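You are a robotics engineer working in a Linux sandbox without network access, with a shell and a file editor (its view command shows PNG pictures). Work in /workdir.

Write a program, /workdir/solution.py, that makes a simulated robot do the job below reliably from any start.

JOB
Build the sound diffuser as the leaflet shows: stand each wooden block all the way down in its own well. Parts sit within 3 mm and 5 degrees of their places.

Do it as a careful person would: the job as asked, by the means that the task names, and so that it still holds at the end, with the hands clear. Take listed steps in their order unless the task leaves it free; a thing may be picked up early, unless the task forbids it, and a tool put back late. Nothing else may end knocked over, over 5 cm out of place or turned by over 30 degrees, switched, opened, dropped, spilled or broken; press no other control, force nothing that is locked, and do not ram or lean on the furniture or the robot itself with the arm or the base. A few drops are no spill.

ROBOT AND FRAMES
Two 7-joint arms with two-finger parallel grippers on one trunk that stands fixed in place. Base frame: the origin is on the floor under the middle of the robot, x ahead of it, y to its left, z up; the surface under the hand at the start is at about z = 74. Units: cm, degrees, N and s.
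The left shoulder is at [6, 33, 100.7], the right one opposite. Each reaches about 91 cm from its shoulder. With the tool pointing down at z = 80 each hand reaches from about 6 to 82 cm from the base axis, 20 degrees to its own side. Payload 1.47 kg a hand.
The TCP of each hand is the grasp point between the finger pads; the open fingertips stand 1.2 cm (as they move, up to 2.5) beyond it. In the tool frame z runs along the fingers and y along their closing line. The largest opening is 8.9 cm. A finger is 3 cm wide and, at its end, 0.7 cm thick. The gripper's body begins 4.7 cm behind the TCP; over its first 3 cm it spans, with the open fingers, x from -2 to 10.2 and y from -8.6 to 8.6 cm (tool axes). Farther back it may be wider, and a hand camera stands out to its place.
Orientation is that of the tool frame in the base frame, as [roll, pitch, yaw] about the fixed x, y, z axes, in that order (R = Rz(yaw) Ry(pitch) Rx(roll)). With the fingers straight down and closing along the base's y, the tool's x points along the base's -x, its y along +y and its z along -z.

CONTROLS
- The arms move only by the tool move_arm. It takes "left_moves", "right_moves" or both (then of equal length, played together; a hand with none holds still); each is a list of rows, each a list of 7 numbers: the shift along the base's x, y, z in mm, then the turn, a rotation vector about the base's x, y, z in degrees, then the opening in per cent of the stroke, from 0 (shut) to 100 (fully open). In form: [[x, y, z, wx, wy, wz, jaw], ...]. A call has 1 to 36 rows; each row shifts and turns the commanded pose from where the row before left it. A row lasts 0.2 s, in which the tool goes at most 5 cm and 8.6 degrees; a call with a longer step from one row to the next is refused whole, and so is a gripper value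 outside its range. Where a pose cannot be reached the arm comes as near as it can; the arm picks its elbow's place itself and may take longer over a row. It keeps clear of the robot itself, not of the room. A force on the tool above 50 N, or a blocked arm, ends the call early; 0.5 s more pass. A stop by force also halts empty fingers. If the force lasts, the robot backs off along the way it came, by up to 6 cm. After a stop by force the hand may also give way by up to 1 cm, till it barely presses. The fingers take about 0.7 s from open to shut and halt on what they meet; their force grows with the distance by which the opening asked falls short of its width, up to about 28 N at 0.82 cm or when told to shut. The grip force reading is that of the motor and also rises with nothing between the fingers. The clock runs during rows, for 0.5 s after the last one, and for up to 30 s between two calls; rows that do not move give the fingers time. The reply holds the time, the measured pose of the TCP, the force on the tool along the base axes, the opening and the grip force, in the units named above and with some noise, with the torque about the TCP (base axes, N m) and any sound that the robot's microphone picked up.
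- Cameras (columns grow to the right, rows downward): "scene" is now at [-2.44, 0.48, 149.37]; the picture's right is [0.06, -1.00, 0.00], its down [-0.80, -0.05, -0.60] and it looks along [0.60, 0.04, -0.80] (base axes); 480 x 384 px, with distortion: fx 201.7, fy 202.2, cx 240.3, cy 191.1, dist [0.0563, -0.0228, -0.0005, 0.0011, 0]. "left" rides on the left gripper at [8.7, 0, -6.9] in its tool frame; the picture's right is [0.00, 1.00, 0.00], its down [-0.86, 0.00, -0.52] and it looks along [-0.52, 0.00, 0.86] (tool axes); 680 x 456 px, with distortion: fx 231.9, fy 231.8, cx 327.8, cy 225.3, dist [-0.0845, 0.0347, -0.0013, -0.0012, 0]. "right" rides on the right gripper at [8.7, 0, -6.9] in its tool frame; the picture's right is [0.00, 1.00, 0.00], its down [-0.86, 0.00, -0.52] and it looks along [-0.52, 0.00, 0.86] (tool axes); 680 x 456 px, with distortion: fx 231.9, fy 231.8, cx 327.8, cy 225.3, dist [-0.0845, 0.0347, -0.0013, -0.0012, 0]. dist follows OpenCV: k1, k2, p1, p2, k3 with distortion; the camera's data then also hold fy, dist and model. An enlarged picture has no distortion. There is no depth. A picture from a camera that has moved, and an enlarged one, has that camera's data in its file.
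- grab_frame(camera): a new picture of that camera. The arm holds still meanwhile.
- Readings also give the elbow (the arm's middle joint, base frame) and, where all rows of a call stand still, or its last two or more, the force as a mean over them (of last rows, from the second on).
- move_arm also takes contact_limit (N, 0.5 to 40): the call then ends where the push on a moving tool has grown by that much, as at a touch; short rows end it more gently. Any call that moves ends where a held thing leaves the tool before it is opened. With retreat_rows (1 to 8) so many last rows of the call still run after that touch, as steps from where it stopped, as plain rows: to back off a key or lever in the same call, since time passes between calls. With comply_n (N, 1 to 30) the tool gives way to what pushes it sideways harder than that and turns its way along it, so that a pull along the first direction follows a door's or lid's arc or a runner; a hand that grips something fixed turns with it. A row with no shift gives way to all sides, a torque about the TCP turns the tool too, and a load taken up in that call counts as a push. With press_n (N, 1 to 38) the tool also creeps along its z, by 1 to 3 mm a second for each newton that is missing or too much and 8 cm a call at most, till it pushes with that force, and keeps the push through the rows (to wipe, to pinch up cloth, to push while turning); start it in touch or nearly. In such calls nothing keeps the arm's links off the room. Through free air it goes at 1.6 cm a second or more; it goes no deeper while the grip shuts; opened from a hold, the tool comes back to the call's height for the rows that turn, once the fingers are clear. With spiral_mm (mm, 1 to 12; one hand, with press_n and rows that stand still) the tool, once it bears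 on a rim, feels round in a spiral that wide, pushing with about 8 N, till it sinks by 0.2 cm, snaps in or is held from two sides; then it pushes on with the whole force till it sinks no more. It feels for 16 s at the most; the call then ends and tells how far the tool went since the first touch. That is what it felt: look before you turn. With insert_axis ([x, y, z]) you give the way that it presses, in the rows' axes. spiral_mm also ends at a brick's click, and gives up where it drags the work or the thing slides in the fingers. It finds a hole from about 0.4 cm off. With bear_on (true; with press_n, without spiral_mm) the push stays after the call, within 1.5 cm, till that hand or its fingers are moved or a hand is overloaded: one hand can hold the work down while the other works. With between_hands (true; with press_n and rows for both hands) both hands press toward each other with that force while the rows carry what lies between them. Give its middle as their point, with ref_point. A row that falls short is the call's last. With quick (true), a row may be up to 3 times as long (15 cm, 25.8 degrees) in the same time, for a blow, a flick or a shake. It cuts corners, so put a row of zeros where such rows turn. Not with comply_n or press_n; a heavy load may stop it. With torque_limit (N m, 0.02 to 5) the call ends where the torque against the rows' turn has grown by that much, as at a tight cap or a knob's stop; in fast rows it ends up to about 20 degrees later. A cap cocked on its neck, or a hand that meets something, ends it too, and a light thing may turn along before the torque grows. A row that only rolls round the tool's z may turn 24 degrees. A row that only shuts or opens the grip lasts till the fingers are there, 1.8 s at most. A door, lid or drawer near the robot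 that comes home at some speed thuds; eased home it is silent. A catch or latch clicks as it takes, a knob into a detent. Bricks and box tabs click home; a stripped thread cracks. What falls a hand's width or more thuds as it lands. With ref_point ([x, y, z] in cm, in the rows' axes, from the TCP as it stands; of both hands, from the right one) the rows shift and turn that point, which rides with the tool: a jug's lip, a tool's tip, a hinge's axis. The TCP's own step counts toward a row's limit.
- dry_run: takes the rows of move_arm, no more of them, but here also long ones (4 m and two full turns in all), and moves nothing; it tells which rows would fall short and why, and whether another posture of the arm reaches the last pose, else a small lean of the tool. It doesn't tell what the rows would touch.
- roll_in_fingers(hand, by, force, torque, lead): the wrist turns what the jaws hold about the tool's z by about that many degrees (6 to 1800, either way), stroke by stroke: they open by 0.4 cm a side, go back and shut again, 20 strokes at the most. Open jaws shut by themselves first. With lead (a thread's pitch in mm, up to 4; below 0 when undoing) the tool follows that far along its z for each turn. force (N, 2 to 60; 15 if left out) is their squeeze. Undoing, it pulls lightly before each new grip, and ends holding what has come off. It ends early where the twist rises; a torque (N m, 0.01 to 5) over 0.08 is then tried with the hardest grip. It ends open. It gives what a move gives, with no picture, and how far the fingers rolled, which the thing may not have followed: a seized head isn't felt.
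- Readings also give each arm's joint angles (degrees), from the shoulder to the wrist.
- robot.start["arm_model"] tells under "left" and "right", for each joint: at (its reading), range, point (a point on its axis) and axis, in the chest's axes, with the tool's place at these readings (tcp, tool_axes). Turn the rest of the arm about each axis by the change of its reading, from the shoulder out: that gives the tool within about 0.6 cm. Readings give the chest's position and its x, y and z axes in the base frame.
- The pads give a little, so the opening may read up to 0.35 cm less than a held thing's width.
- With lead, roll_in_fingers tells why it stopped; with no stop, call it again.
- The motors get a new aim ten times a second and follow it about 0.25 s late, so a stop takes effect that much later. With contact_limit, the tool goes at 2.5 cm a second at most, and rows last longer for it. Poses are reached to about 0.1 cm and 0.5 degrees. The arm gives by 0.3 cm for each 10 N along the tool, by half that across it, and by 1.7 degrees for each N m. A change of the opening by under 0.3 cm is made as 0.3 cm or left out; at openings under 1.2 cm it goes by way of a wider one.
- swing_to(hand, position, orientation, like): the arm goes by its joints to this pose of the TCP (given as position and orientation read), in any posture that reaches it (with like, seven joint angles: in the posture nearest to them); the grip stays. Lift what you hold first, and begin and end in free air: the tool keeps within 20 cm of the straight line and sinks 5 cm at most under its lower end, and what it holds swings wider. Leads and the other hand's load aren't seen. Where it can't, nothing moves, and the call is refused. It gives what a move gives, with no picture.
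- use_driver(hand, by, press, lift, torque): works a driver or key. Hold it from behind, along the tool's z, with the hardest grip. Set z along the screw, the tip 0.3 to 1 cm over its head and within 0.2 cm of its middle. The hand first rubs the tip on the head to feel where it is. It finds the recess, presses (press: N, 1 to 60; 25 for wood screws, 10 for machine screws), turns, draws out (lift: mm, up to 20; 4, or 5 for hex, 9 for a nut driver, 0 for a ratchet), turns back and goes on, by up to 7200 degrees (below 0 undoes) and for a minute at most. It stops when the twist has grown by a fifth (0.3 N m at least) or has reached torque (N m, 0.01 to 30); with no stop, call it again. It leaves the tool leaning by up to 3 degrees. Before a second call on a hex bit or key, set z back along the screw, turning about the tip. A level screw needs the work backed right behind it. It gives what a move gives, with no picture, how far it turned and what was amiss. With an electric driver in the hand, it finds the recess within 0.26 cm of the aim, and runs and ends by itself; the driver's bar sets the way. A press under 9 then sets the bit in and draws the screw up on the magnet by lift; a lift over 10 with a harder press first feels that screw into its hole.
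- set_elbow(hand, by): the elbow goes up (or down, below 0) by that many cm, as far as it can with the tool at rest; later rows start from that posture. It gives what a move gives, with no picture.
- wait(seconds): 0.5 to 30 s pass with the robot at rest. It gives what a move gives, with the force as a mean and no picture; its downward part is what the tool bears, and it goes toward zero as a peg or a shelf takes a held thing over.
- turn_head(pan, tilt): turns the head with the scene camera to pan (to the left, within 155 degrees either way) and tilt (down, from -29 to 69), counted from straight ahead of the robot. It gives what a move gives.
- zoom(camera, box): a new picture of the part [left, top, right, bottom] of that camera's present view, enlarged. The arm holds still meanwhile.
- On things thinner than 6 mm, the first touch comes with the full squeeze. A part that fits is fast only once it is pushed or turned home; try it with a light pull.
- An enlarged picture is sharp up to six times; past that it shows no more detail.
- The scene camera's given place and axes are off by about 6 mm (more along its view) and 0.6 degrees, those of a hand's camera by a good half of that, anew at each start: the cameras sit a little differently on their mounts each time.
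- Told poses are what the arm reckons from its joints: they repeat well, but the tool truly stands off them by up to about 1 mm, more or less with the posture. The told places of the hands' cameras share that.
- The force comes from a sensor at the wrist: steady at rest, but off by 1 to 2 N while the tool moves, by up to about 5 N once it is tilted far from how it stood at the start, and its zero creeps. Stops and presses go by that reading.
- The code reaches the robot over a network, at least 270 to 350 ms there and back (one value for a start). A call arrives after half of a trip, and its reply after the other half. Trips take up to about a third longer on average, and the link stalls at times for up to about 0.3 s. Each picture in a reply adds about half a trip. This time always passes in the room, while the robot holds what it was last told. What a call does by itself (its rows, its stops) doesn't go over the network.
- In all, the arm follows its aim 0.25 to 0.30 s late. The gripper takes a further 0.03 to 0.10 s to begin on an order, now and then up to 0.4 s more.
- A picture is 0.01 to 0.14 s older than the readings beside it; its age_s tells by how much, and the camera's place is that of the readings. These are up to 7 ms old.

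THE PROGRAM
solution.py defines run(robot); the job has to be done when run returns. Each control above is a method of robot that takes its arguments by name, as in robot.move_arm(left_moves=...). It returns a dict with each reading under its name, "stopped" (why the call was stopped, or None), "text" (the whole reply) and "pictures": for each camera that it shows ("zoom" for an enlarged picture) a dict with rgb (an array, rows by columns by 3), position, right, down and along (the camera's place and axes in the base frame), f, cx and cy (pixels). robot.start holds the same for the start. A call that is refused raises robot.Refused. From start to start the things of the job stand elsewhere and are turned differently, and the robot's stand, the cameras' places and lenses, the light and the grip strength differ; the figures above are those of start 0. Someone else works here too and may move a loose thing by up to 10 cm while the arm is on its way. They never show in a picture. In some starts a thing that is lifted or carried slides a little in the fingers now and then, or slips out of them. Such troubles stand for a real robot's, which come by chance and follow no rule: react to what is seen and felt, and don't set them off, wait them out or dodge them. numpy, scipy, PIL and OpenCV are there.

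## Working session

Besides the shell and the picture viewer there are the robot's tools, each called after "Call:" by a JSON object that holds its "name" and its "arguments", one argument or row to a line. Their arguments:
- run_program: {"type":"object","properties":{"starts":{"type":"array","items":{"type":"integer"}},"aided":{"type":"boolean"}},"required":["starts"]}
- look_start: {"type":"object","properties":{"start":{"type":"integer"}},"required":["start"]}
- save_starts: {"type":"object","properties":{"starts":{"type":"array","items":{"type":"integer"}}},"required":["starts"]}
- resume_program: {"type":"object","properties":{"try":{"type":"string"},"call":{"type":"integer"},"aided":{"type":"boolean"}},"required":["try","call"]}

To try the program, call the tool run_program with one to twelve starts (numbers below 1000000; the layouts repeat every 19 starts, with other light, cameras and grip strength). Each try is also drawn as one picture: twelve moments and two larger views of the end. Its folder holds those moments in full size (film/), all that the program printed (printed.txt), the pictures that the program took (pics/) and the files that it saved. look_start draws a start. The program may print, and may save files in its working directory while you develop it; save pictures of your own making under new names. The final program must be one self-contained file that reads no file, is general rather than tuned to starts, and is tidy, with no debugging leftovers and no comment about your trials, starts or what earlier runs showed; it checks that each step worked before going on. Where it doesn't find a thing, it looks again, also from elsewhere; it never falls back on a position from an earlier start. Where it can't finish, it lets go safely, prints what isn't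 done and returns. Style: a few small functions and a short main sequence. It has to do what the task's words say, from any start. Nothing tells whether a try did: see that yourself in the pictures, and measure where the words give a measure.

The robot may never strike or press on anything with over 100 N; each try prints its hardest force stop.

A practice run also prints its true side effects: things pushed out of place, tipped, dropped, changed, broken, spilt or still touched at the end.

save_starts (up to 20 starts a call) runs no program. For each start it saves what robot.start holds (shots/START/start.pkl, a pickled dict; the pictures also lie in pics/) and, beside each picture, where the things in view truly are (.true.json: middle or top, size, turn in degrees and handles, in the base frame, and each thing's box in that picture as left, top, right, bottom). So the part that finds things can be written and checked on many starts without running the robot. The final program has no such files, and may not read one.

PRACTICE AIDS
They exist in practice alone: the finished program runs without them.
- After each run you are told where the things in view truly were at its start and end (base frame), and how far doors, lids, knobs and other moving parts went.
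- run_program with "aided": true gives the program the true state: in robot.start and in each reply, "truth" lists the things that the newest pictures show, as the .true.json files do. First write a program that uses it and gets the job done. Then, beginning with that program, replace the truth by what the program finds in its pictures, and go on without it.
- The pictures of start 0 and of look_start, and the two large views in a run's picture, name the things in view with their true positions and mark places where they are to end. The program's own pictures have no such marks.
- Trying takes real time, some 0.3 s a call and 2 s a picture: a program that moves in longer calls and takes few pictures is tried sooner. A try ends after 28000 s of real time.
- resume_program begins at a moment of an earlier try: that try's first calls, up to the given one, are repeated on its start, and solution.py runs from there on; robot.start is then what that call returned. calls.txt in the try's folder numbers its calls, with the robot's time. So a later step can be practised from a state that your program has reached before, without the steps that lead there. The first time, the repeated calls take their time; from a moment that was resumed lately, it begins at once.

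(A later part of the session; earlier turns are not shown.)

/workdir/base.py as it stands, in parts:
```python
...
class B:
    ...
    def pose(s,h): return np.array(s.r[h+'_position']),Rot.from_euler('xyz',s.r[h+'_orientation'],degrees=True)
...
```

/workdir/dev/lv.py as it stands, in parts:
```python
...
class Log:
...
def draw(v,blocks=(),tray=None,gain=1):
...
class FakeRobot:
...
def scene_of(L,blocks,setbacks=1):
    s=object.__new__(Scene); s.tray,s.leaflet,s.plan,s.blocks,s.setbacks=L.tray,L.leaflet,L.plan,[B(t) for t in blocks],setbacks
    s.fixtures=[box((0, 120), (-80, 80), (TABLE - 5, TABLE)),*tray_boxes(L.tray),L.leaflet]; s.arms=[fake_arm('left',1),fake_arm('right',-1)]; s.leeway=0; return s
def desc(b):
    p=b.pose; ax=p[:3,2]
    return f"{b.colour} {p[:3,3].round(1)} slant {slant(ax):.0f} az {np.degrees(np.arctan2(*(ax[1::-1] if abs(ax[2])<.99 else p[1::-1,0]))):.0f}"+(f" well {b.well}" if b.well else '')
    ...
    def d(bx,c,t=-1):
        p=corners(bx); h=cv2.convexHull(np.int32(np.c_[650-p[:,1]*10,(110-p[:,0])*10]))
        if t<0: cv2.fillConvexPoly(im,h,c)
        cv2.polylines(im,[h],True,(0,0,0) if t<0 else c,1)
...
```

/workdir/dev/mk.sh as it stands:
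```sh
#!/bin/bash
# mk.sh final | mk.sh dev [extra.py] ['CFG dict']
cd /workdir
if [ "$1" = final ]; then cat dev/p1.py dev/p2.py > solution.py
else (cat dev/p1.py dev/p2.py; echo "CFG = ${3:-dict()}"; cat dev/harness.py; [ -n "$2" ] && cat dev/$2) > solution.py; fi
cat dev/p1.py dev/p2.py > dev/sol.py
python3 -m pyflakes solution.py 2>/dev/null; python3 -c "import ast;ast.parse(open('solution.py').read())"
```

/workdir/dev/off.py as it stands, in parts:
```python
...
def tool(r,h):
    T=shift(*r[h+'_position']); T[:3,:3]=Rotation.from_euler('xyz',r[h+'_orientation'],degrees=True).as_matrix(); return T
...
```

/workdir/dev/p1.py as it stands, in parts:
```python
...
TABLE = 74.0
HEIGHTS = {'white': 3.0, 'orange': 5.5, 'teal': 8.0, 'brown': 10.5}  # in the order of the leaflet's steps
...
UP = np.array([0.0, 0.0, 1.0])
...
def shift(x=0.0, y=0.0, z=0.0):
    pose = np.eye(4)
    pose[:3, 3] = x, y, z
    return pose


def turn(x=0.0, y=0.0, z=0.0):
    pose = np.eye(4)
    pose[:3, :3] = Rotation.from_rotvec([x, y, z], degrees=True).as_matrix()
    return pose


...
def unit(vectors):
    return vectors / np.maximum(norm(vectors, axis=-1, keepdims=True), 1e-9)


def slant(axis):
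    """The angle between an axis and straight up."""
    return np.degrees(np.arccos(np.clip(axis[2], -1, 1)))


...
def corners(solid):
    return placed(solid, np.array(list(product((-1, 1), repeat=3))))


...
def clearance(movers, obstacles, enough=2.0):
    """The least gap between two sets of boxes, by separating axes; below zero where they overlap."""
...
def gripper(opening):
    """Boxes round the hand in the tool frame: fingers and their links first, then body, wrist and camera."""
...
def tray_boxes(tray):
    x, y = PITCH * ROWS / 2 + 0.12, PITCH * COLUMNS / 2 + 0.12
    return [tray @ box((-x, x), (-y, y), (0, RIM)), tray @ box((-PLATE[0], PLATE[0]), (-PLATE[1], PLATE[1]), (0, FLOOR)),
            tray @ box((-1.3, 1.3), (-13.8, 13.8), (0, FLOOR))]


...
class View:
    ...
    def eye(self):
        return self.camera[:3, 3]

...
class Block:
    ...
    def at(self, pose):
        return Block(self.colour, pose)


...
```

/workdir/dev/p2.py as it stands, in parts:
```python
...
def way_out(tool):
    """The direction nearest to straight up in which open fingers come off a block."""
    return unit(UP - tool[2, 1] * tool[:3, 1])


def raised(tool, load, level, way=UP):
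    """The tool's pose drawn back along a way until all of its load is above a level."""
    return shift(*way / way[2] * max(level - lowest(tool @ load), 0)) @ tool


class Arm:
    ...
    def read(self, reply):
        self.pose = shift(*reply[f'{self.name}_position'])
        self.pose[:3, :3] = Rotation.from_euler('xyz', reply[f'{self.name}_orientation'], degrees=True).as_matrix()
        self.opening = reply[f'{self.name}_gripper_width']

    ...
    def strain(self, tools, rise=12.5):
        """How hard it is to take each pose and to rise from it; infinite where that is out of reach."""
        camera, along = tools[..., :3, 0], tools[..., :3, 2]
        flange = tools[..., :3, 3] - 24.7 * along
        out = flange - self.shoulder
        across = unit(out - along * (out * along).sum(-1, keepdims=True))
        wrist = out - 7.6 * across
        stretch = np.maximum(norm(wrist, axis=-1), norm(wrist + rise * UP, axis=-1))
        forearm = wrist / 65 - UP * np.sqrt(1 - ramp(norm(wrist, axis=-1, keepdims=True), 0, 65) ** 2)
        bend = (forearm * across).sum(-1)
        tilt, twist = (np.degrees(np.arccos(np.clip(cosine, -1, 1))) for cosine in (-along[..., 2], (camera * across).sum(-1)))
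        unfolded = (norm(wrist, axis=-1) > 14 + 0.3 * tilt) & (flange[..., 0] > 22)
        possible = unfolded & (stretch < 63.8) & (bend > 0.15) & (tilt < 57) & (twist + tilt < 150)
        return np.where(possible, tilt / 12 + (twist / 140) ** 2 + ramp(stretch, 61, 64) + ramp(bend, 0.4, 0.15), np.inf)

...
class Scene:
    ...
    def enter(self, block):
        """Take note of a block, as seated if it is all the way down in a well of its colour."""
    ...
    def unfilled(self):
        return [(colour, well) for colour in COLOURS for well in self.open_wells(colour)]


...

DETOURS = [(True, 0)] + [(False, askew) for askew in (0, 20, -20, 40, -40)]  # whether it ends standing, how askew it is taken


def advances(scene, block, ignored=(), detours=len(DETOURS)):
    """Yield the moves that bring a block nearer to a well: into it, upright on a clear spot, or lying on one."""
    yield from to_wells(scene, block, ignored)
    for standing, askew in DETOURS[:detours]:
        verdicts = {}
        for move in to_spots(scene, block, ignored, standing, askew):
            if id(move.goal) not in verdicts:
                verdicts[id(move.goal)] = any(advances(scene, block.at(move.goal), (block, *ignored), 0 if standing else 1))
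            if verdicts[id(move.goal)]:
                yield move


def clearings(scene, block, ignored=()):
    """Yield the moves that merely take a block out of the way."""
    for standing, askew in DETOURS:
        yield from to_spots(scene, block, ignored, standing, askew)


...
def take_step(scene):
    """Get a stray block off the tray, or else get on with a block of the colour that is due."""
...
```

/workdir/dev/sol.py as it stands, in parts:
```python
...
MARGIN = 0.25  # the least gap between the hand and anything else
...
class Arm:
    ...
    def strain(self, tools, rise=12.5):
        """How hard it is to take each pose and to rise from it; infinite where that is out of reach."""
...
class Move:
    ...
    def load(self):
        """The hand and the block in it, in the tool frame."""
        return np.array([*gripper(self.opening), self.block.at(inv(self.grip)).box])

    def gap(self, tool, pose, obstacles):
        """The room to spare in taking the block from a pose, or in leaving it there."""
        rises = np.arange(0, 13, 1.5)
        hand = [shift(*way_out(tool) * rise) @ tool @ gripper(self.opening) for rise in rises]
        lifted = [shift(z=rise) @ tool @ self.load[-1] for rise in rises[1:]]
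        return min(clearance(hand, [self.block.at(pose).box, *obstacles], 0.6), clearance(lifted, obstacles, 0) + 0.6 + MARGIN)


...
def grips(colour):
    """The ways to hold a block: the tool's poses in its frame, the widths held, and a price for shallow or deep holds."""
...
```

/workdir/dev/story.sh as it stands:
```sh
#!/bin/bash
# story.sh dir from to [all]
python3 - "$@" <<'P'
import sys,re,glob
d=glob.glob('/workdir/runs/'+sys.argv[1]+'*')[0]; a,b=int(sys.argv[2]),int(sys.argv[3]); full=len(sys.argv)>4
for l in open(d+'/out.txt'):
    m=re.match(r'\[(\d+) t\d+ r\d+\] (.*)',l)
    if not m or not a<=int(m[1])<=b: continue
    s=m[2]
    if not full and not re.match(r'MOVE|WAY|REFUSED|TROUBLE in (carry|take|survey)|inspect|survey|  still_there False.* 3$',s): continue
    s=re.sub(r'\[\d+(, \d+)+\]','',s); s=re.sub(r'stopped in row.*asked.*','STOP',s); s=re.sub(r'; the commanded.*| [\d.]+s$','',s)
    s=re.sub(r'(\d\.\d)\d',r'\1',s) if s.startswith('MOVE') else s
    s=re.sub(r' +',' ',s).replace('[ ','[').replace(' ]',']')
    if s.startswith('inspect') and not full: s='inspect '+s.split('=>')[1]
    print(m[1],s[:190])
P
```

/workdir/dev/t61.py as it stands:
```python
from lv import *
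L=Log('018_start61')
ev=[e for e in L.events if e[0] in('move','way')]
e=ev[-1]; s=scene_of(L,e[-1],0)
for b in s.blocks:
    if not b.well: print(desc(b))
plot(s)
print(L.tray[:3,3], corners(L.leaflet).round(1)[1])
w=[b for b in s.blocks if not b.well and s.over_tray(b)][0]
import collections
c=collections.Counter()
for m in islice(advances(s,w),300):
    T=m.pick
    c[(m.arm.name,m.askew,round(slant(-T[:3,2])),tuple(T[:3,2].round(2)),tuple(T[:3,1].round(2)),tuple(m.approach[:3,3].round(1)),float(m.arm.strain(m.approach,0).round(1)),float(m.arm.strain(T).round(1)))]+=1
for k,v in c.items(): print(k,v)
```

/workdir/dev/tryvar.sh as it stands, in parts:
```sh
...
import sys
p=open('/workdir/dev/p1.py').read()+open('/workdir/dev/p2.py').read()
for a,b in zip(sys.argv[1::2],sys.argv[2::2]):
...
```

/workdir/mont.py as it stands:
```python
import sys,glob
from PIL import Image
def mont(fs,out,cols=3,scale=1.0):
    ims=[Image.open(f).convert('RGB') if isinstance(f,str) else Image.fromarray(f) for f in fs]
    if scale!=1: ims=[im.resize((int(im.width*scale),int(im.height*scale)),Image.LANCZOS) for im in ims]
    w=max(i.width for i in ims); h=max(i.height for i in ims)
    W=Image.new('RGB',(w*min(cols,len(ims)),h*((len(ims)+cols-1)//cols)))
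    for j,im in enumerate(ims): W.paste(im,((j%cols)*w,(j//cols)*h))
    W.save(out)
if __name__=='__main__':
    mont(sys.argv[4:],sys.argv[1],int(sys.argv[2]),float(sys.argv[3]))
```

```bash
cd /workdir; sed -i "s/w=\[b for b in s.blocks if not b.well and s.over_tray(b)\]\[0\]/w=[b for b in s.blocks if not b.well and b.colour=='teal'][0]; print(w.pose.round(2))/" dev/t61.py; dev/py dev/t61.py | sed 's/np.float64//g'; dev/story.sh 018_start61 380 600 | head -30
```

```text
brown [53.7 29.7 79.2] slant 0 az -82
brown [ 69.5 -27.7  79.2] slant 0 az -42
brown [38.1 -5.  79.2] slant 0 az 45
brown [72.5 16.2 79.2] slant 0 az 52
teal [69.5 22.1 76.5] slant 90 az -90
[58.07 11.05 74.  ] [ 79.9 -21.7  73.5]
[[-0.93 -0.37 -0.   69.51]
 [ 0.   -0.   -1.   22.08]
 [ 0.37 -0.93  0.   76.53]
 [ 0.    0.    0.    1.  ]]
('left', 20, 28, ((-0.22), (-0.41), (-0.88)), ((-0.87), (-0.32), (0.37)), ((74.3), (27.0), (92.0)), inf, 3.3) 18
('left', 20, 28, ((-0.22), (-0.41), (-0.88)), ((-0.87), (-0.32), (0.37)), ((75.0), (24.9), (92.0)), inf, 3.5) 21
('left', 20, 28, ((-0.22), (-0.41), (-0.88)), ((0.87), (0.32), (-0.37)), ((74.3), (27.0), (92.0)), inf, 3.7) 14
('left', 20, 28, ((-0.22), (-0.41), (-0.88)), ((0.87), (0.32), (-0.37)), ((75.0), (24.9), (92.0)), inf, 3.9) 17
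('left', 20, 28, ((-0.22), (-0.41), (-0.88)), ((-0.87), (-0.32), (0.37)), ((74.2), (27.1), (92.0)), inf, 3.3) 18
('left', 20, 28, ((-0.22), (-0.41), (-0.88)), ((0.87), (0.32), (-0.37)), ((74.2), (27.1), (92.0)), inf, 3.8) 14
('left', 20, 34, ((-0.15), (-0.54), (-0.83)), ((0.87), (0.32), (-0.37)), ((74.1), (27.5), (92.1)), inf, 3.5) 10
('left', 20, 34, ((-0.15), (-0.54), (-0.83)), ((-0.87), (-0.32), (0.37)), ((74.9), (25.4), (92.1)), inf, 3.3) 15
('left', 20, 34, ((-0.15), (-0.54), (-0.83)), ((-0.87), (-0.32), (0.37)), ((74.1), (27.5), (92.1)), inf, 3.1) 11
('left', 20, 34, ((-0.15), (-0.54), (-0.83)), ((0.87), (0.32), (-0.37)), ((74.9), (25.4), (92.1)), inf, 3.7) 12
('left', 20, 34, ((-0.15), (-0.54), (-0.83)), ((-0.87), (-0.32), (0.37)), ((75.6), (23.4), (92.1)), inf, 3.5) 19
('left', 20, 34, ((-0.15), (-0.54), (-0.83)), ((0.87), (0.32), (-0.37)), ((75.6), (23.4), (92.1)), inf, 4.0) 15
('left', 40, 23, ((-0.18), (-0.36), (-0.92)), ((-0.71), (-0.6), (0.37)), ((72.5), (28.0), (91.9)), inf, 2.1) 26
('left', 40, 23, ((-0.18), (-0.36), (-0.92)), ((-0.71), (-0.6), (0.37)), ((73.9), (26.3), (91.9)), inf, 2.6) 28
('left', 40, 28, ((-0.07), (-0.46), (-0.88)), ((-0.71), (-0.6), (0.37)), ((72.3), (28.3), (92.0)), 2.9, 2.5) 15
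('left', 40, 28, ((-0.07), (-0.46), (-0.88)), ((-0.71), (-0.6), (0.37)), ((73.7), (26.6), (92.0)), 3.3, 2.4) 17
('left', 40, 28, ((-0.07), (-0.46), (-0.88)), ((-0.71), (-0.6), (0.37)), ((75.1), (25.0), (92.0)), inf, 2.4) 17
('left', 40, 23, ((-0.18), (-0.36), (-0.92)), ((-0.71), (-0.6), (0.37)), ((72.5), (28.0), (91.9)), inf, 2.2) 13
393  still_there False brown [71.43 16.81 79.25] slant 0 yaw 65 0.15 0.7 [-0.03 0. -0.63] err [17.83 -12.89 0.05] v 93 3
399 inspect  0.57 brown [72.53 16.22 79.25] slant 0 yaw 52 err [18.93 -13.48 0.05] [0.57 0.31 0.22 0.22] 
405 inspect  0.72 teal [69.51 22.08 76.53] slant 90 yaw 180 err [0.11 0.08 0.23] [0.72 0.22 0.18 0.17] 
405 survey done 0.48 18 seated 10
409 MOVE 16 right teal [67.1 -13.9 78.] slant 0 yaw 173 -> [60.0 3.0 79.2] slant 0 tilts 0 0 grip [0. 0. 3.8] 
420 TROUBLE in carry_out FORCED drop in row 5 of 7
420 TROUBLE in take_step FORCED drop in row 5 of 7
452 inspect  0.78 teal [51.57 -11.71 75.8] slant 90 yaw 159 err [0.07 0.09 0.] [0.78 0.21 0.21 0.2] 
452 survey done 0.48 18 seated 10
453 MOVE 17 right teal [56.6 -12.3 78.] slant 0 yaw 46 -> [60.0 3.0 79.2] slant 0 tilts 0 0 grip [0. 0. 3.8] 
464 TROUBLE in carry_out FORCED drop in row 7 of 9
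464 TROUBLE in take_step FORCED drop in row 7 of 9
496 inspect  0.7 teal [58.11 -16.59 75.8] slant 90 yaw -109 err [0.11 0.11 0.] [0.7 0.21 0.21 0.16] 
496 survey done 0.48 18 seated 10
500 MOVE 18 left teal [58.1 -16.5 75.8] slant 90 yaw -109 -> [38.0 -30. 78.] slant 0 tilts 36 54 grip [0. 1.8 1.3] 
520 MOVE 19 right teal [38.0 -30. 78.] slant 0 yaw -45 -> [60.0 3.0 79.2] slant 0 tilts 0 0 grip [0. 0. 3.8] 
536 MOVE 20 right teal [51.5 -11.7 75.8] slant 90 yaw 159 -> [38.0 -25. 78.] slant 0 tilts 54 36 grip [-0. -1.3 1.8] 
552 MOVE 21 right teal [38.0 -25. 78.] slant 0 yaw 90 -> [56.0 7.0 79.2] slant 0 tilts 0 0 grip [0. 0. 3.8] 
568 MOVE 22 right teal [31.2 23.0 78.] slant 0 yaw -165 -> [52.0 15.0 79.2] slant 0 tilts 0 0 grip [0. 0. 3.8] 
```

View /tmp/m.png

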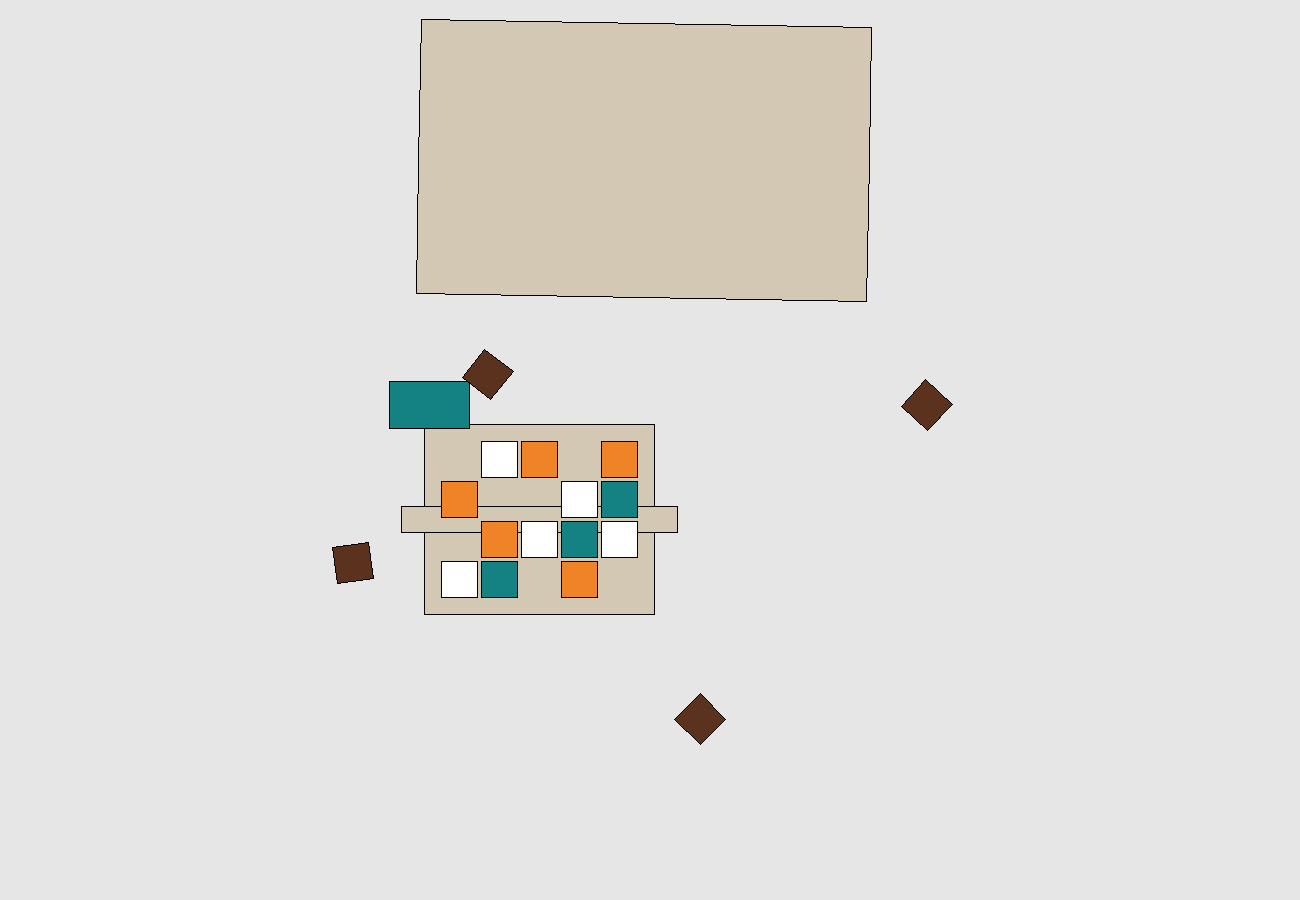

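```bash
cd /workdir; cp dev/p2.py dev/p2_018.py; python3 - <<'E'
import re
p='/workdir/dev/p2.py'; s=open(p).read()
def rep(a,b):
    global s
    assert s.count(a)==1,(s.count(a),a); s=s.replace(a,b)
rep('''    """The direction nearest to straight up in which open fingers come off a block."""
    return unit(UP - tool[2, 1] * tool[:3, 1])
''','''    """The step nearest to straight up by which open fingers come off a block, for each cm of rise."""
    way = UP - tool[..., 2:3, 1] * tool[..., :3, 1]
    return way / np.maximum(way[..., 2:], 0.1)
''')
rep("return shift(*way / way[2] * max(","return shift(*way * max(")
rep("stretch = np.maximum(norm(wrist, axis=-1), norm(wrist + rise * UP, axis=-1))",
    "stretch = np.max([norm(wrist + rise * way, axis=-1) for way in (0, UP, way_out(tools))], 0)")
rep('''DETOURS = [(True, 0)] + [(False, askew) for askew in (0, 20, -20, 40, -40)]  # whether it ends standing, how askew it is taken


def advances(scene, block, ignored=(), detours=len(DETOURS)):''','''def detours(block):
    """Whether the block ends standing, and how askew it is taken: the longer it lies, the more the fingers can turn it."""
    length = HEIGHTS[block.colour] * norm(block.pose[:2, 2])
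    return [(True, 0), (False, 0)] + [(False, askew) for askew in (20, -20, 40, -40) if abs(askew) < 8 * (length - 2)]


def advances(scene, block, ignored=(), kinds=None):''')
rep("in DETOURS[:detours]:","in detours(block)[:kinds]:")
rep("in DETOURS:","in detours(block):")
open(p,'w').write(s)
E
dev/mk.sh dev; dev/py dev/t61.py | sed 's/np.float64//g' | tail -8
cat > dev/t_layouts.py <<'E'
from lv import *
import os,t_plan
from multiprocessing import Pool
def one(d):
    L=Log(d+'/log.pkl'); e=[e for e in L.events if e[0] in('move','way')][0]
    if len(e[-1])<18: return None
    s=scene_of(L,e[-1],0); P=np.array([b.pose[:2,3] for b in s.blocks]); D=norm(P[:,None]-P,axis=-1)+99*np.eye(18)
    tr=min(clearance(b.box,tray_boxes(L.tray),20) for b in s.blocks); lf=min(clearance(b.box,L.leaflet,20) for b in s.blocks)
    log=[]
    def carry(scene,m):
        log.append(f"{m.block.colour[0]}{'*' if m.block.well else ''}{'~' if m.askew else ''}"); scene.blocks.remove(m.block); b=scene.enter(m.block.at(m.goal)); log[-1]+='W' if b.well else 's' if abs(m.goal[2,2])>.9 else 'l'
    sol.carry_out=carry; r='ok'
    try:
        while s.unfilled() and len(log)<60: take_step(s)
    except Trouble: r='STUCK'
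    return int(d.split('start')[1])%19, r,len(log),[x for x in log if x[-1]!='W'],L.tray[:2,3].round(),P.min(0).round(),P.max(0).round(),D.min().round(1),round(tr,1),round(lf,1),round(max(min(norm(p-[6,33]),norm(p-[6,-33])) for p in P),1)
ds={int(d.split('start')[1])%19:d for d in sorted(glob.glob('/workdir/runs/01[2478]_*')) if os.path.exists(d+'/log.pkl') and not d.endswith(('34','48'))}
with Pool(2) as p:
    for r in p.map(one,[ds[k] for k in sorted(ds)],1): print(*r if r else '-')
E
time dev/py dev/t_layouts.py
```

```text
 [ 0.    0.    0.    1.  ]]
('left', 40, 28, ((-0.07), (-0.46), (-0.88)), ((-0.71), (-0.6), (0.37)), ((72.3), (28.3), (92.0)), 2.9, 2.8) 18
('left', 40, 28, ((-0.07), (-0.46), (-0.88)), ((-0.71), (-0.6), (0.37)), ((73.7), (26.6), (92.0)), 3.3, 3.2) 21
('left', 40, 28, ((-0.07), (-0.46), (-0.88)), ((-0.71), (-0.6), (0.37)), ((72.2), (28.4), (92.0)), 2.9, 2.8) 18
('left', 40, 28, ((-0.07), (-0.46), (-0.88)), ((-0.71), (-0.6), (0.37)), ((73.7), (26.7), (92.0)), 3.3, 3.2) 21
('left', 40, 34, ((0.04), (-0.56), (-0.83)), ((-0.71), (-0.6), (0.37)), ((73.4), (27.1), (92.1)), 3.0, 3.0) 15
('left', 40, 34, ((0.04), (-0.56), (-0.83)), ((-0.71), (-0.6), (0.37)), ((74.8), (25.4), (92.1)), 3.2, 3.1) 19
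('left', 40, 34, ((0.04), (-0.56), (-0.83)), ((-0.71), (-0.6), (0.37)), ((72.0), (28.7), (92.1)), 3.0, 3.0) 11
0 ok 18 [] [58.  6.] [ 32. -33.] [76. 51.] 6.9 0.9 1.2 69.9
1 ok 18 [] [58. 11.] [ 35. -23.] [78. 47.] 7.0 -0.1 2.2 73.4
2 ok 19 ['ws'] [63.  1.] [ 41. -37.] [85. 47.] 7.2 -0.0 3.5 79.0
3 ok 18 [] [58.  1.] [ 33. -43.] [77. 38.] 7.7 1.0 2.9 70.9
4 ok 20 ['bs', 'bs'] [58. 11.] [ 31. -30.] [80. 51.] 9.0 0.1 2.8 74.4
5 ok 18 [] [58. -9.] [ 39. -50.] [77. 31.] 6.4 0.1 4.9 73.3
6 ok 19 ['os'] [63. 11.] [ 46. -32.] [85. 53.] 7.2 0.1 2.8 79.4
7 ok 18 [] [58. -4.] [ 41. -46.] [80. 35.] 7.6 1.8 1.1 74.2
8 ok 18 [] [58. 11.] [ 38. -32.] [76. 58.] 7.3 0.0 4.9 69.9
9 ok 18 [] [58.  1.] [ 39. -40.] [81. 47.] 6.4 0.2 2.1 75.9
10 ok 18 [] [58.  1.] [ 38. -39.] [75. 44.] 6.5 1.3 4.4 71.1
11 ok 20 ['ts', 'ws'] [58. -4.] [ 37. -42.] [81. 40.] 7.6 0.9 2.5 75.5
12 ok 18 [] [58. 11.] [ 34. -23.] [77. 51.] 7.1 0.4 1.7 73.7
13 ok 18 [] [58.  6.] [ 38. -36.] [81. 43.] 6.4 0.1 2.9 74.8
14 ok 19 ['bs'] [58. 11.] [ 35. -32.] [76. 57.] 6.1 1.3 2.7 70.4
15 ok 18 [] [58. 21.] [ 34. -22.] [76. 56.] 7.2 0.7 1.6 72.3
16 ok 18 [] [58. 11.] [ 40. -24.] [77. 47.] 6.7 0.4 1.6 71.3
17 ok 18 [] [58.  6.] [ 39. -40.] [76. 50.] 7.8 0.0 1.3 71.9
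18 ok 18 [] [58. -4.] [ 40. -41.] [76. 35.] 7.0 0.1 1.3 75.8
real	0m14.315s
user	0m24.069s
sys	0m1.222s
```

```bash
cd /workdir; cat > dev/t_rand.py <<'E'
from lv import *
import os,time,collections
from multiprocessing import Pool
ds=[d for d in sorted(glob.glob('/workdir/runs/01[2478]_*')) if os.path.exists(d+'/log.pkl') and not d.endswith(('34','48'))]
class Lite: pass
LS=[]
if os.path.exists('/tmp/lite.pkl'): LS=pickle.load(open('/tmp/lite.pkl','rb'))
else:
    for d in ds:
        L=Log(d+'/log.pkl'); LS.append(dict(tray=L.tray,leaflet=L.leaflet,plan=L.plan))
    pickle.dump(LS,open('/tmp/lite.pkl','wb'))
def layout(seed):
    rng=np.random.default_rng(seed); L=Lite(); L.__dict__.update(LS[seed%len(LS)]); bs=[]
    for c in rng.permutation(list(L.plan.values())):
        while True:
            p=L.tray[:2,3]+[rng.uniform(-26,23),rng.uniform(-42,47)]
            if rng.random()<.3: p[0]=L.tray[0,3]+rng.uniform(10,23)
            b=Block(str(c),shift(*p,TABLE+HEIGHTS[c]/2)@turn(z=rng.uniform(0,360)))
            if clearance(b.box,tray_boxes(L.tray))>0 and clearance(b.box,L.leaflet)>1 and min(norm(p-[6,33]),norm(p-[6,-33]))<80 and all(norm(p-o.pose[:2,3])>6 for o in bs): break
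        bs.append(b)
    return scene_of(L,[(b.colour,b.pose,None) for b in bs],0)
def one(seed):
    s=layout(seed); log=[]; t=time.time(); lee=0
    def carry(scene,m):
        log.append(f"{m.block.colour[0]}{'*' if m.block.well else ''}{'~' if m.askew else ''}{'!' if scene.leeway else ''}"); scene.blocks.remove(m.block); b=scene.enter(m.block.at(m.goal)); log[-1]+='W' if b.well else 's' if abs(m.goal[2,2])>.9 else 'l'
    sol.carry_out=carry; r='ok'
    try:
        while s.unfilled() and len(log)<60: take_step(s)
    except Trouble: r='STUCK'
    if s.unfilled() and r=='ok': r='LOOP'
    return seed,r,len(log),round(time.time()-t),[x for x in log if x[1:]!='W'],[desc(b)+' lf %.1f'%clearance(b.box,s.leaflet,20) for b in s.blocks if not b.well and r!='ok' and b.colour==s.unfilled()[0][0]]
if __name__=='__main__':
    with Pool(2) as p: R=p.map(one,range(int(os.environ.get('N',200))),1)
    print(collections.Counter(r[1] for r in R),collections.Counter(r[2] for r in R))
    for r in R:
        if r[1]!='ok' or any(c in ''.join(r[4]) for c in '*~!'): print(*r)
    print(collections.Counter(x for r in R for x in r[4]))
E
time N=200 dev/py dev/t_rand.py
```

```text
Counter({'ok': 197, 'STUCK': 3}) Counter({18: 111, 19: 51, 20: 22, 21: 9, 22: 4, 4: 2, 5: 1})
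42 STUCK 4 1 [] ['white [80.1 35.3 75.5] slant 0 az 87 lf 1.7']
103 ok 18 3 ['o!W'] []
138 ok 18 3 ['t!W'] []
145 STUCK 5 2 ['ws'] ['white [81.  22.1 75.5] slant 0 az -177 lf 1.6']
197 STUCK 4 1 [] ['white [ 80.  -18.9  75.5] slant 0 az -4 lf 1.5']
Counter({'bs': 60, 'ws': 42, 'ts': 26, 'os': 11, 'o!W': 1, 't!W': 1})
real	3m4.681s
user	5m56.109s
sys	0m1.476s
```

```bash
cd /workdir; cat > dev/t_r1.py <<'E'
from t_rand import *
for seed,at in ((42,(80.1,35.3)),(145,(81,22.1)),(197,(80,-18.9))):
    s=layout(seed); w=min(s.blocks,key=lambda b:norm(b.pose[:2,3]-at)); print(desc(w), corners(s.leaflet)[[1,3]].round(1).tolist())
    tools,widths,prices=grips('white')
    for a in s.arms:
        st=a.strain(w.pose@tools); ok=np.isfinite(st)
        for k in np.flatnonzero(ok):
            if prices[k]>0.1 or widths[k]!=3.6: continue
            T=w.pose@tools[k]
            m=Move(a,w,tools[k],widths[k],w.pose,0)
            obs=np.array(s.fixtures)
            gaps=[m.gap(m.pick,w.pose,o[None]) for o in obs]
            parts=[round(clearance(T@g,s.leaflet,9),1) for g in gripper(5.0)]
            print(' ',a.name,'tilt %.0f'%slant(-T[:3,2]),'along',T[:3,2].round(2),'cam',T[:3,0].round(2),'strain %.1f'%st[k],'gap %.2f'%min(gaps),[i for i,g in enumerate(gaps) if g<MARGIN],np.array(parts))
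E
dev/py dev/t_r1.py
```

```text
white [80.1 35.3 75.5] slant 0 az 87 [[76.9, -13.3, 73.3], [76.9, 31.7, 73.3]]
  left tilt 36 along [ 0.59 -0.03 -0.81] cam [ 0.81 -0.05  0.59] strain 3.6 gap -0.52 [0, 4] [ 6.   0.3  6.1 -0.5  6.1 -0.1  6.2  1.3  6.3  2.6  2.6  4.5  9.   1.6]
  left tilt 27 along [ 0.45 -0.03 -0.89] cam [ 0.89 -0.05  0.45] strain 2.3 gap -0.52 [0, 4] [ 6.   0.3  6.1 -0.5  6.1 -0.5  6.2  0.7  6.2  2.   1.7  3.   8.2  1.5]
  left tilt 18 along [ 0.31 -0.02 -0.95] cam [ 0.95 -0.05  0.31] strain 1.5 gap -0.91 [4] [ 6.   0.3  6.1 -0.5  6.1 -0.9  6.1  0.1  6.2  1.3  0.8  1.4  4.7  1.4]
  left tilt 9 along [ 0.16 -0.01 -0.99] cam [ 0.99 -0.06  0.16] strain 1.6 gap -1.23 [4] [ 6.   0.3  6.1 -0.5  6.1 -1.2  6.1 -0.5  6.1  0.6 -0.2 -0.3  1.1  1.3]
white [81.  22.1 75.5] slant 0 az -177 [[80.4, -26.7, 73.3], [76.1, 18.1, 73.3]]
  left tilt 36 along [ 0.59  0.03 -0.81] cam [0.81 0.04 0.59] strain 3.3 gap -1.29 [0, 4] [ 5.9  0.2  5.9 -0.7  6.  -1.3  6.  -0.7  6.1  0.7  0.7  2.5  9.   1.5]
  left tilt 27 along [ 0.45  0.02 -0.89] cam [0.89 0.04 0.45] strain 2.3 gap -1.31 [0, 4] [ 5.9  0.2  5.9 -0.7  6.  -1.3  6.  -1.2  6.1  0.1 -0.2  1.1  6.2  1.4]
  left tilt 18 along [ 0.31  0.01 -0.95] cam [0.95 0.04 0.31] strain 1.6 gap -1.80 [4] [ 5.9  0.2  5.9 -0.7  6.  -1.3  6.  -1.8  6.  -0.6 -1.2 -0.5  2.8  1.3]
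white [ 80.  -18.9  75.5] slant 0 az -4 [[78.1, -15.4, 73.4], [78.9, 29.6, 73.4]]
  right tilt 36 along [ 0.59 -0.04 -0.81] cam [ 0.81 -0.06  0.59] strain 3.3 gap -0.72 [0, 4] [ 0.1  5.9 -0.7  5.9  0.6  6.   1.8  6.   3.1  6.1  3.2  5.   9.   1.9]
  right tilt 27 along [ 0.45 -0.03 -0.89] cam [ 0.89 -0.06  0.45] strain 2.3 gap -0.71 [0, 4] [ 0.1  5.9 -0.7  5.9  0.2  6.   1.3  6.   2.5  6.1  2.4  3.6  8.5  1.9]
  right tilt 18 along [ 0.31 -0.02 -0.95] cam [ 0.95 -0.06  0.31] strain 1.5 gap -0.71 [4] [ 0.1  5.9 -0.7  5.9 -0.3  6.   0.7  6.   1.8  6.   1.4  2.   5.1  1.8]
```

```bash
cd /workdir; for s in 69 66 60 70; do echo == $s; grep -n "TROUBLE in carry_out" runs/018_start$s/out.txt | grep -vE "FORCED|left the tool|fingers missed|not where it was" | cut -c1-140; done; grep -B22 "TROUBLE in carry_out.*fell short" runs/018_start69/out.txt | grep -A30 MOVE | cut -c1-210 | tail -9
```

```text
== 69
123:[311 t762 r627] TROUBLE in carry_out the left hand fell short of its aim
262:[797 t1938 r1488] TROUBLE in carry_out the orange block would not go down
== 66
194:[528 t1231 r1005] TROUBLE in carry_out the teal block would not go down
== 60
237:[724 t1601 r1240] TROUBLE in carry_out the brown block is not seen where it was put
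== 70
163:[463 t1033 r821] TROUBLE in carry_out the teal block is not seen where it was put
[294 t719 r585]   pre 0.74 [-0.03  0.06  0.72] v 70 err [ 0.06  0.15 -0.05]
[297 t724 r592]   hold True 0.79 15 [ 0.15 -0.09  0.01] v 71 togo [ -0.23   0.06 -13.57  -0.06   0.22   0.11] err [0.1  0.12 0.02]
[299 t733 r601]   mv left [32.88, 4.95, 81.96] [179.5, 0.0, -44.7] F [-0.4, 0.4, -0.8] w 3.59 q [ 20   0  26 145   1  36   0] 
[300 t736 r604]   mv left [32.9, 4.92, 80.33] [-180.0, -0.1, -44.7] F [-0.6, 0.6, 0.3] w 3.59 q [ 20   2  26 146  -2  32   3] stopped in row 12 (left hand): the force on the tool changed by as much as was asked
[303 t740 r610]   still_there True orange [33.09  5.   76.75] slant 0 yaw 45 0.74 0.92 [-0.01 -0.05  0.37] err [0.09 0.2  0.05] v 72 1
[304 t740 r612] MOVE 12 left orange [59.99 10.67 78.9 ] slant 48 yaw 95 -> [ 48.09 -35.    75.8 ] slant 90 tilts 30 36 grip [2.12 0.   2.49] -40 1.5s
[308 t755 r621]   mv left [59.04, 12.01, 81.77] [152.1, 11.3, 27.8] F [-0.5, 1.2, -1.6] w 8.88 q [  6  26   9 114  42  37  11] 
[309 t757 r623]   pre 0.87 [-0.    0.14  0.07] v 73 err [ 0.28 -0.19  0.1 ]
[311 t762 r627] TROUBLE in carry_out the left hand fell short of its aim
```

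```bash
cd /workdir; f(){ sed -n "$2,$3p" runs/018_start$1/out.txt | cut -c1-200 | sed 's/stopped in row.*/STOP/'; }; f 69 246 262; echo; f 66 178 194; echo; f 60 228 237; echo; f 70 154 163
```

```text
[769 t1864 r1434] MOVE 27 left orange [ 38.09 -30.    75.8 ] slant 90 yaw -45 -> [ 38.09 -45.    76.75] slant 0 tilts 36 54 grip [ 1.35 -0.    0.98]  0.1s
[773 t1880 r1442]   mv left [36.99, -30.0, 77.16] [-179.9, 35.6, -179.6] F [-0.9, 1.5, -1.2] w 5.0 q [ 48  63  42  72 -81  69 -68] 
[774 t1882 r1443]   pre 0.82 [-0.07  0.02  0.03] v 195 err [0.02 0.02 0.  ]
[777 t1890 r1451]   hold True 0.81 15 [-0.04 -0.12 -0.06] v 196 togo [-0.12 -0.05 -3.98 -0.23 -0.14 -0.17] err [0.   0.23 0.03]
[779 t1895 r1454]   mv left [37.18, -44.24, 79.38] [179.6, -54.2, -45.1] F [-1.1, 2.5, -2.4] w 3.59 q [  51   74   40   56 -110   36   90] 
[780 t1898 r1457]   mv left [37.24, -44.29, 77.66] [-179.7, -54.5, -45.0] F [-1.2, 3.4, 4.9] w 3.59 q [  52   77   39   54 -111   37   91] 
[780 t1898 r1457]   set_down FAILED
[783 t1902 r1460]   hold True 0.74 15 [0.11 0.12 2.5 ] v 197 togo [-0.09  0.08 -2.95  1.71  1.88 -0.15] err [0.07 0.1  0.  ]
[785 t1906 r1463]   mv left [37.05, -44.18, 79.39] [-179.8, -51.5, -45.0] F [-1.0, 2.6, -2.5] w 3.59 q [  51   75   40   55 -105   38   84] 
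[786 t1910 r1466]   mv left [37.06, -44.31, 77.78] [-179.7, -52.1, -45.0] F [-2.1, 4.6, 4.8] w 3.59 q [  52   77   39   53 -106   37   86] 
[786 t1910 r1466]   set_down FAILED
[789 t1913 r1469]   hold True 0.77 15 [-0.1  -0.09 -1.84] v 198 togo [ 0.03 -0.09 -2.95 -1.43 -1.26 -0.14] err [-0.05  0.17 -0.  ]
[791 t1918 r1472]   mv left [37.13, -44.16, 79.43] [-179.8, -53.3, -45.0] F [-1.2, 2.7, -2.7] w 3.59 q [  51   75   41   56 -109   38   88] 
[792 t1922 r1476]   mv left [37.18, -44.31, 77.68] [-179.7, -54.1, -45.0] F [-1.3, 3.6, 4.5] w 3.59 q [  52   77   40   54 -111   37   90] 
[792 t1922 r1476]   set_down FAILED
[795 t1934 r1486]   mv left [37.02, -30.06, 77.15] [-179.7, 35.5, -179.3] F [-0.9, 1.0, -0.6] w 3.59 q [ 48  63  42  72 -81  69 -68] STOP
[797 t1938 r1488] TROUBLE in carry_out the orange block would not go down

[497 t1158 r944]   mv left [45.4, -1.78, 77.43] [179.7, -0.2, -15.2] F [0.1, -0.5, 0.4] w 5.0 q [  4  34  39 114 -31  42  48] 
[498 t1160 r946]   pre 0.72 [ 0.08 -0.01  0.22] v 116 err [-0.04  0.02  0.  ]
[501 t1164 r951]   hold True 0.71 15 [ 0.01 -0.13 -0.74] v 117 togo [ 0.11  0.   -7.7  -0.52 -0.81 -0.07] err [-14.19  10.08   4.3 ]
[503 t1170 r957]   mv left [39.54, 13.46, 79.03] [179.8, -0.6, -44.9] F [0.4, -0.2, -0.2] w 3.6 q [-29   8  58 146 -13  30  -5] 
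[504 t1173 r959]   mv left [39.54, 13.43, 77.44] [179.9, -0.5, -44.8] F [0.0, -0.4, 0.5] w 3.6 q [-25  12  53 146 -20  28   0] STOP
[507 t1178 r963]   still_there True teal [37.88 15.   75.8 ] slant 90 yaw 45 0.84 0.93 [ 0.02  0.02 -0.11] err [-5.42 16.1   0.  ] v 118 1
[511 t1184 r966] MOVE 20 right teal [37.88 15.   75.8 ] slant 90 yaw 45 -> [32.88  0.   78.  ] slant 0 tilts 45 45 grip [ 0.    1.61 -0.59]  0.1s
[515 t1199 r975]   mv right [37.39, 15.39, 77.4] [179.8, -45.3, 135.1] F [0.7, 0.6, -0.6] w 5.0 q [  22   43   25  102   40   48 -123] 
[516 t1201 r977]   pre 0.9 [-0.07  0.02 -0.16] v 119 err [-5.49 16.12  0.  ]
[519 t1208 r985]   hold True 0.68 15 [-0.29  0.15  1.51] v 120 togo [ 0.22  0.18 -6.67 -1.29  0.7   0.1 ] err [-10.69   0.94   8.87]
[519 t1208 r985]   set_down FAILED
[521 t1211 r988]   hold True 0.83 15 [-0.01 -0.01  0.02] v 121 togo [-0.02  0.   -2.98  0.18  0.21  0.18] err [-10.46   1.12   5.18]
[521 t1211 r988]   set_down FAILED
[523 t1213 r991]   hold True 0.83 15 [-0.04  0.09  0.72] v 122 togo [ 0.05  0.05 -3.04 -0.41  0.79 -0.32] err [-10.52   1.07   5.24]
[523 t1213 r991]   set_down FAILED
[526 t1227 r1002]   mv right [37.34, 15.4, 77.44] [179.1, -45.4, 135.7] F [1.0, 0.8, -0.4] w 3.6 q [  20   43   27  102   38   48 -123] STOP
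[528 t1231 r1005] TROUBLE in carry_out the teal block would not go down

[706 t1559 r1210] inspect brown [ 30.39 -18.19  75.8 ] slant 90 yaw -99 => 0.74 brown [ 30.4  -18.11  75.8 ] slant 90 yaw -99 err [-15.    17.89  -3.4 ] [0.74 0.2  0.19 0.12] [175, 176, 177]
[706 t1559 r1210] survey done 0.48 18 seated 14 5.1s
[710 t1566 r1214] MOVE 25 left brown [ 30.4  -18.11  75.8 ] slant 90 yaw -99 -> [37.92  0.   75.8 ] slant 90 tilts 0 0 grip [-0.   -1.67 -3.45]  0.3s
[714 t1579 r1221]   mv left [26.92, -17.55, 77.44] [180.0, -0.3, -8.5] F [0.5, 0.8, -0.5] w 5.0 q [-59 -54 116 106  57  59  24] 
[715 t1581 r1223]   pre 0.94 [0.05 0.06 0.08] v 178 err [-14.94  17.95  -3.4 ]
[718 t1586 r1228]   hold True 0.6 15 [ 1.69  0.43 -4.09] v 179 togo [ -1.09   1.25 -12.96  -2.97  -2.81   0.21] err [-6.37 34.78  9.56]
[720 t1594 r1235]   mv left [34.15, 3.94, 79.2] [-179.9, -4.0, -44.6] F [0.3, 0.9, -1.0] w 3.6 q [-56 -23 105 144  42  33 -29] 
[721 t1597 r1237]   mv left [34.32, 3.72, 77.56] [180.0, -4.1, -45.2] F [0.3, 0.7, -0.7] w 3.6 q [-62 -24 113 143  46  31 -32] STOP
[724 t1601 r1240]   still_there False brown [37.92  0.   75.8 ] slant 90 yaw -135 0.32 0.67 [ 0.11 -0.13  0.17] err [-7.48 36.   -3.4 ] v 180 1
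[724 t1601 r1240] TROUBLE in carry_out the brown block is not seen where it was put

[447 t981 r775] MOVE 16 left teal [50.61 21.45 78.  ] slant 0 yaw -49 -> [51.89  9.87 79.2 ] slant 0 tilts 0 0 grip [0.   0.   4.47]  0.0s
[451 t993 r782]   mv left [50.5, 21.5, 82.39] [179.8, -0.4, -49.2] F [-0.5, 0.6, 0.3] w 5.02 q [ -6  11  20 130  -6  40 -31] 
[452 t995 r783]   pre 0.85 [-0.07  0.03 -0.63] v 107 err [-0.07 -0.01  0.  ]
[455 t1000 r789]   hold True 0.71 15 [ 0.17 -0.18  4.6 ] v 108 togo [-0.23  0.08 -8.55  0.03  4.6   0.36] err [ 0.14 -0.2   0.15]
[457 t1006 r794]   mv left [51.98, 9.97, 85.25] [-179.9, 4.8, -0.2] F [-0.1, 0.6, -0.5] w 3.6 q [  3  21  25 111  -8  54  32] 
[458 t1008 r797]   mv left [52.15, 9.98, 84.35] [-179.9, 4.8, -0.2] F [-0.2, 1.1, -0.3] w 3.6 q [  3  22  24 111  -8  53  32] STOP
[459 t1012 r800]   mv left [52.41, 10.0, 84.2] [-179.9, 5.0, -0.1] F [0.7, 1.8, 9.7] w 3.6 q [  4  23  24 110  -9  54  32] 
[460 t1029 r817]   mv left [52.32, 10.09, 83.65] [180.0, 5.6, 0.1] F [-0.6, -0.8, 7.6] w 3.6 q [  4  23  23 110  -8  53  31] 
[463 t1033 r821]   still_there False teal [51.89  9.87 79.2 ] slant 0 yaw -0 well (3, 1) 0.22 0.73 [ 0.32  0.06 -1.51] err [-0.31 -0.13 -0.5 ] v 109 1
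[463 t1033 r821] TROUBLE in carry_out the teal block is not seen where it was put
```

```bash
cd /workdir; sed -n "164,180p" runs/018_start70/out.txt | cut -c1-200 | sed 's/stopped in row.*/STOP/'; cat > dev/t70.py <<'E'
from lv import *
L=Log('018_start70')
e=[e for e in L.events if e[0]=='hold' and e[1]==108][0]
v=L.v(108); b0=Block(e[2],v.tool@inv(e[3])); b1=Block(e[2],v.tool@inv(e[4]))
print([ (t['name'],t['centre'],{k:t[k] for k in t if k not in('name','centre','box','size')}) for t in v.truth if 'teal' in t['name'] and t['centre'][2]>82])
print(b0.pose[:3,3],b1.pose[:3,3])
ims=[draw(v,[b0]),draw(v,[b1]),draw(L.v(109))]
h=max(i.shape[0] for i in ims); ims=[cv2.copyMakeBorder(i,0,h-i.shape[0],0,4,0) for i in ims]
cv2.imwrite('/tmp/m.png',np.hstack(ims)[...,::-1])
E
dev/py dev/t70.py
```

```text
[463 t1033 r821] TROUBLE in take_step the teal block is not seen where it was put
[490 t1082 r861]   still_there False teal [51.89  9.87 79.2 ] slant 0 yaw -0 well (3, 1) 0.17 0.75 [-0.09  0.04  4.76] err [-0.31 -0.13 -0.5 ] v 110 10
[499 t1105 r877]   still_there False teal [51.89  9.87 79.2 ] slant 0 yaw -0 well (3, 1) 0.13 0.82 [ 0.05  0.24 -1.32] err [-0.31 -0.13 -0.5 ] v 120 3
[499 t1105 r880] search teal v 110 0.5 teal [52.16  9.84 79.58] slant 19 yaw 1 err [-0.04 -0.16 -0.12] 3.0s
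[505 t1124 r894] inspect teal [52.16  9.84 79.58] slant 19 yaw 1 => 0.72 teal [52.12  9.89 79.78] slant 19 yaw -0 err [-0.08 -0.11  0.08] [0.72 0.24 0.24 0.24] [123, 124, 125]
[505 t1124 r894] survey done 0.48 18 seated 11 6.4s
[506 t1124 r895] MOVE 17 left teal [52.12  9.89 79.78] slant 19 yaw -0 -> [51.89  9.87 79.2 ] slant 0 tilts 19 0 grip [0.   0.   3.87]  0.0s
[510 t1136 r901]   mv left [53.46, 9.91, 83.46] [-179.7, 18.8, -0.4] F [-0.1, 1.1, 0.0] w 5.02 q [14 34 11 92  1 72 23] 
[511 t1138 r903]   pre 0.67 [0.1  0.01 0.03] v 126 err [ 0.03 -0.    0.08]
[514 t1142 r909]   hold True 0.77 15 [-0.04  0.07 -0.4 ] v 127 togo [ 0.1   0.11 -8.2   0.3  -0.3  -0.23] err [-0.09 -0.03  0.1 ]
[516 t1148 r914]   mv left [51.98, 9.95, 84.89] [179.7, -0.5, 0.1] F [-0.2, 0.5, -0.4] w 3.6 q [ 16  17  11 117  -4  46  30] 
[517 t1150 r916]   mv left [51.95, 9.89, 83.95] [-179.7, -0.4, -0.5] F [-0.5, 1.6, -0.2] w 3.6 q [ 17  18  11 117  -5  46  30] STOP
[518 t1153 r919]   mv left [51.86, 9.99, 83.18] [179.9, -0.8, -0.4] F [-1.7, 0.7, 9.4] w 3.6 q [ 16  18  11 118  -5  44  30] 
[521 t1157 r923]   still_there True teal [51.89  9.87 79.2 ] slant 0 yaw -0 well (3, 1) 0.76 0.77 [-0.07  0.08 -0.32] err [-0.11 -0.13  0.  ] v 128 1
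[526 t1165 r928] MOVE 18 right teal [39.14 17.69 75.8 ] slant 90 yaw -107 -> [ 37.88 -15.    78.  ] slant 0 tilts 36 54 grip [0.   1.35 3.18]  0.1s
[530 t1180 r937]   mv right [36.02, 18.59, 77.21] [180.0, -36.2, -16.7] F [-0.8, 0.1, 0.4] w 5.02 q [ 53  43  22  96 -63  61 128] 
[531 t1182 r938]   pre 0.86 [-0.06 -0.02  0.16] v 129 err [-0.12 -0.03  0.  ]
[('teal diffuser block', [52.0, 10.0, 87.6], {'yaw': -91.0, 'tilt': 1, 'foot_top_z': [83.6, 91.7]})]
[51.97  9.89 87.57] [52.14  9.8  87.75]
```

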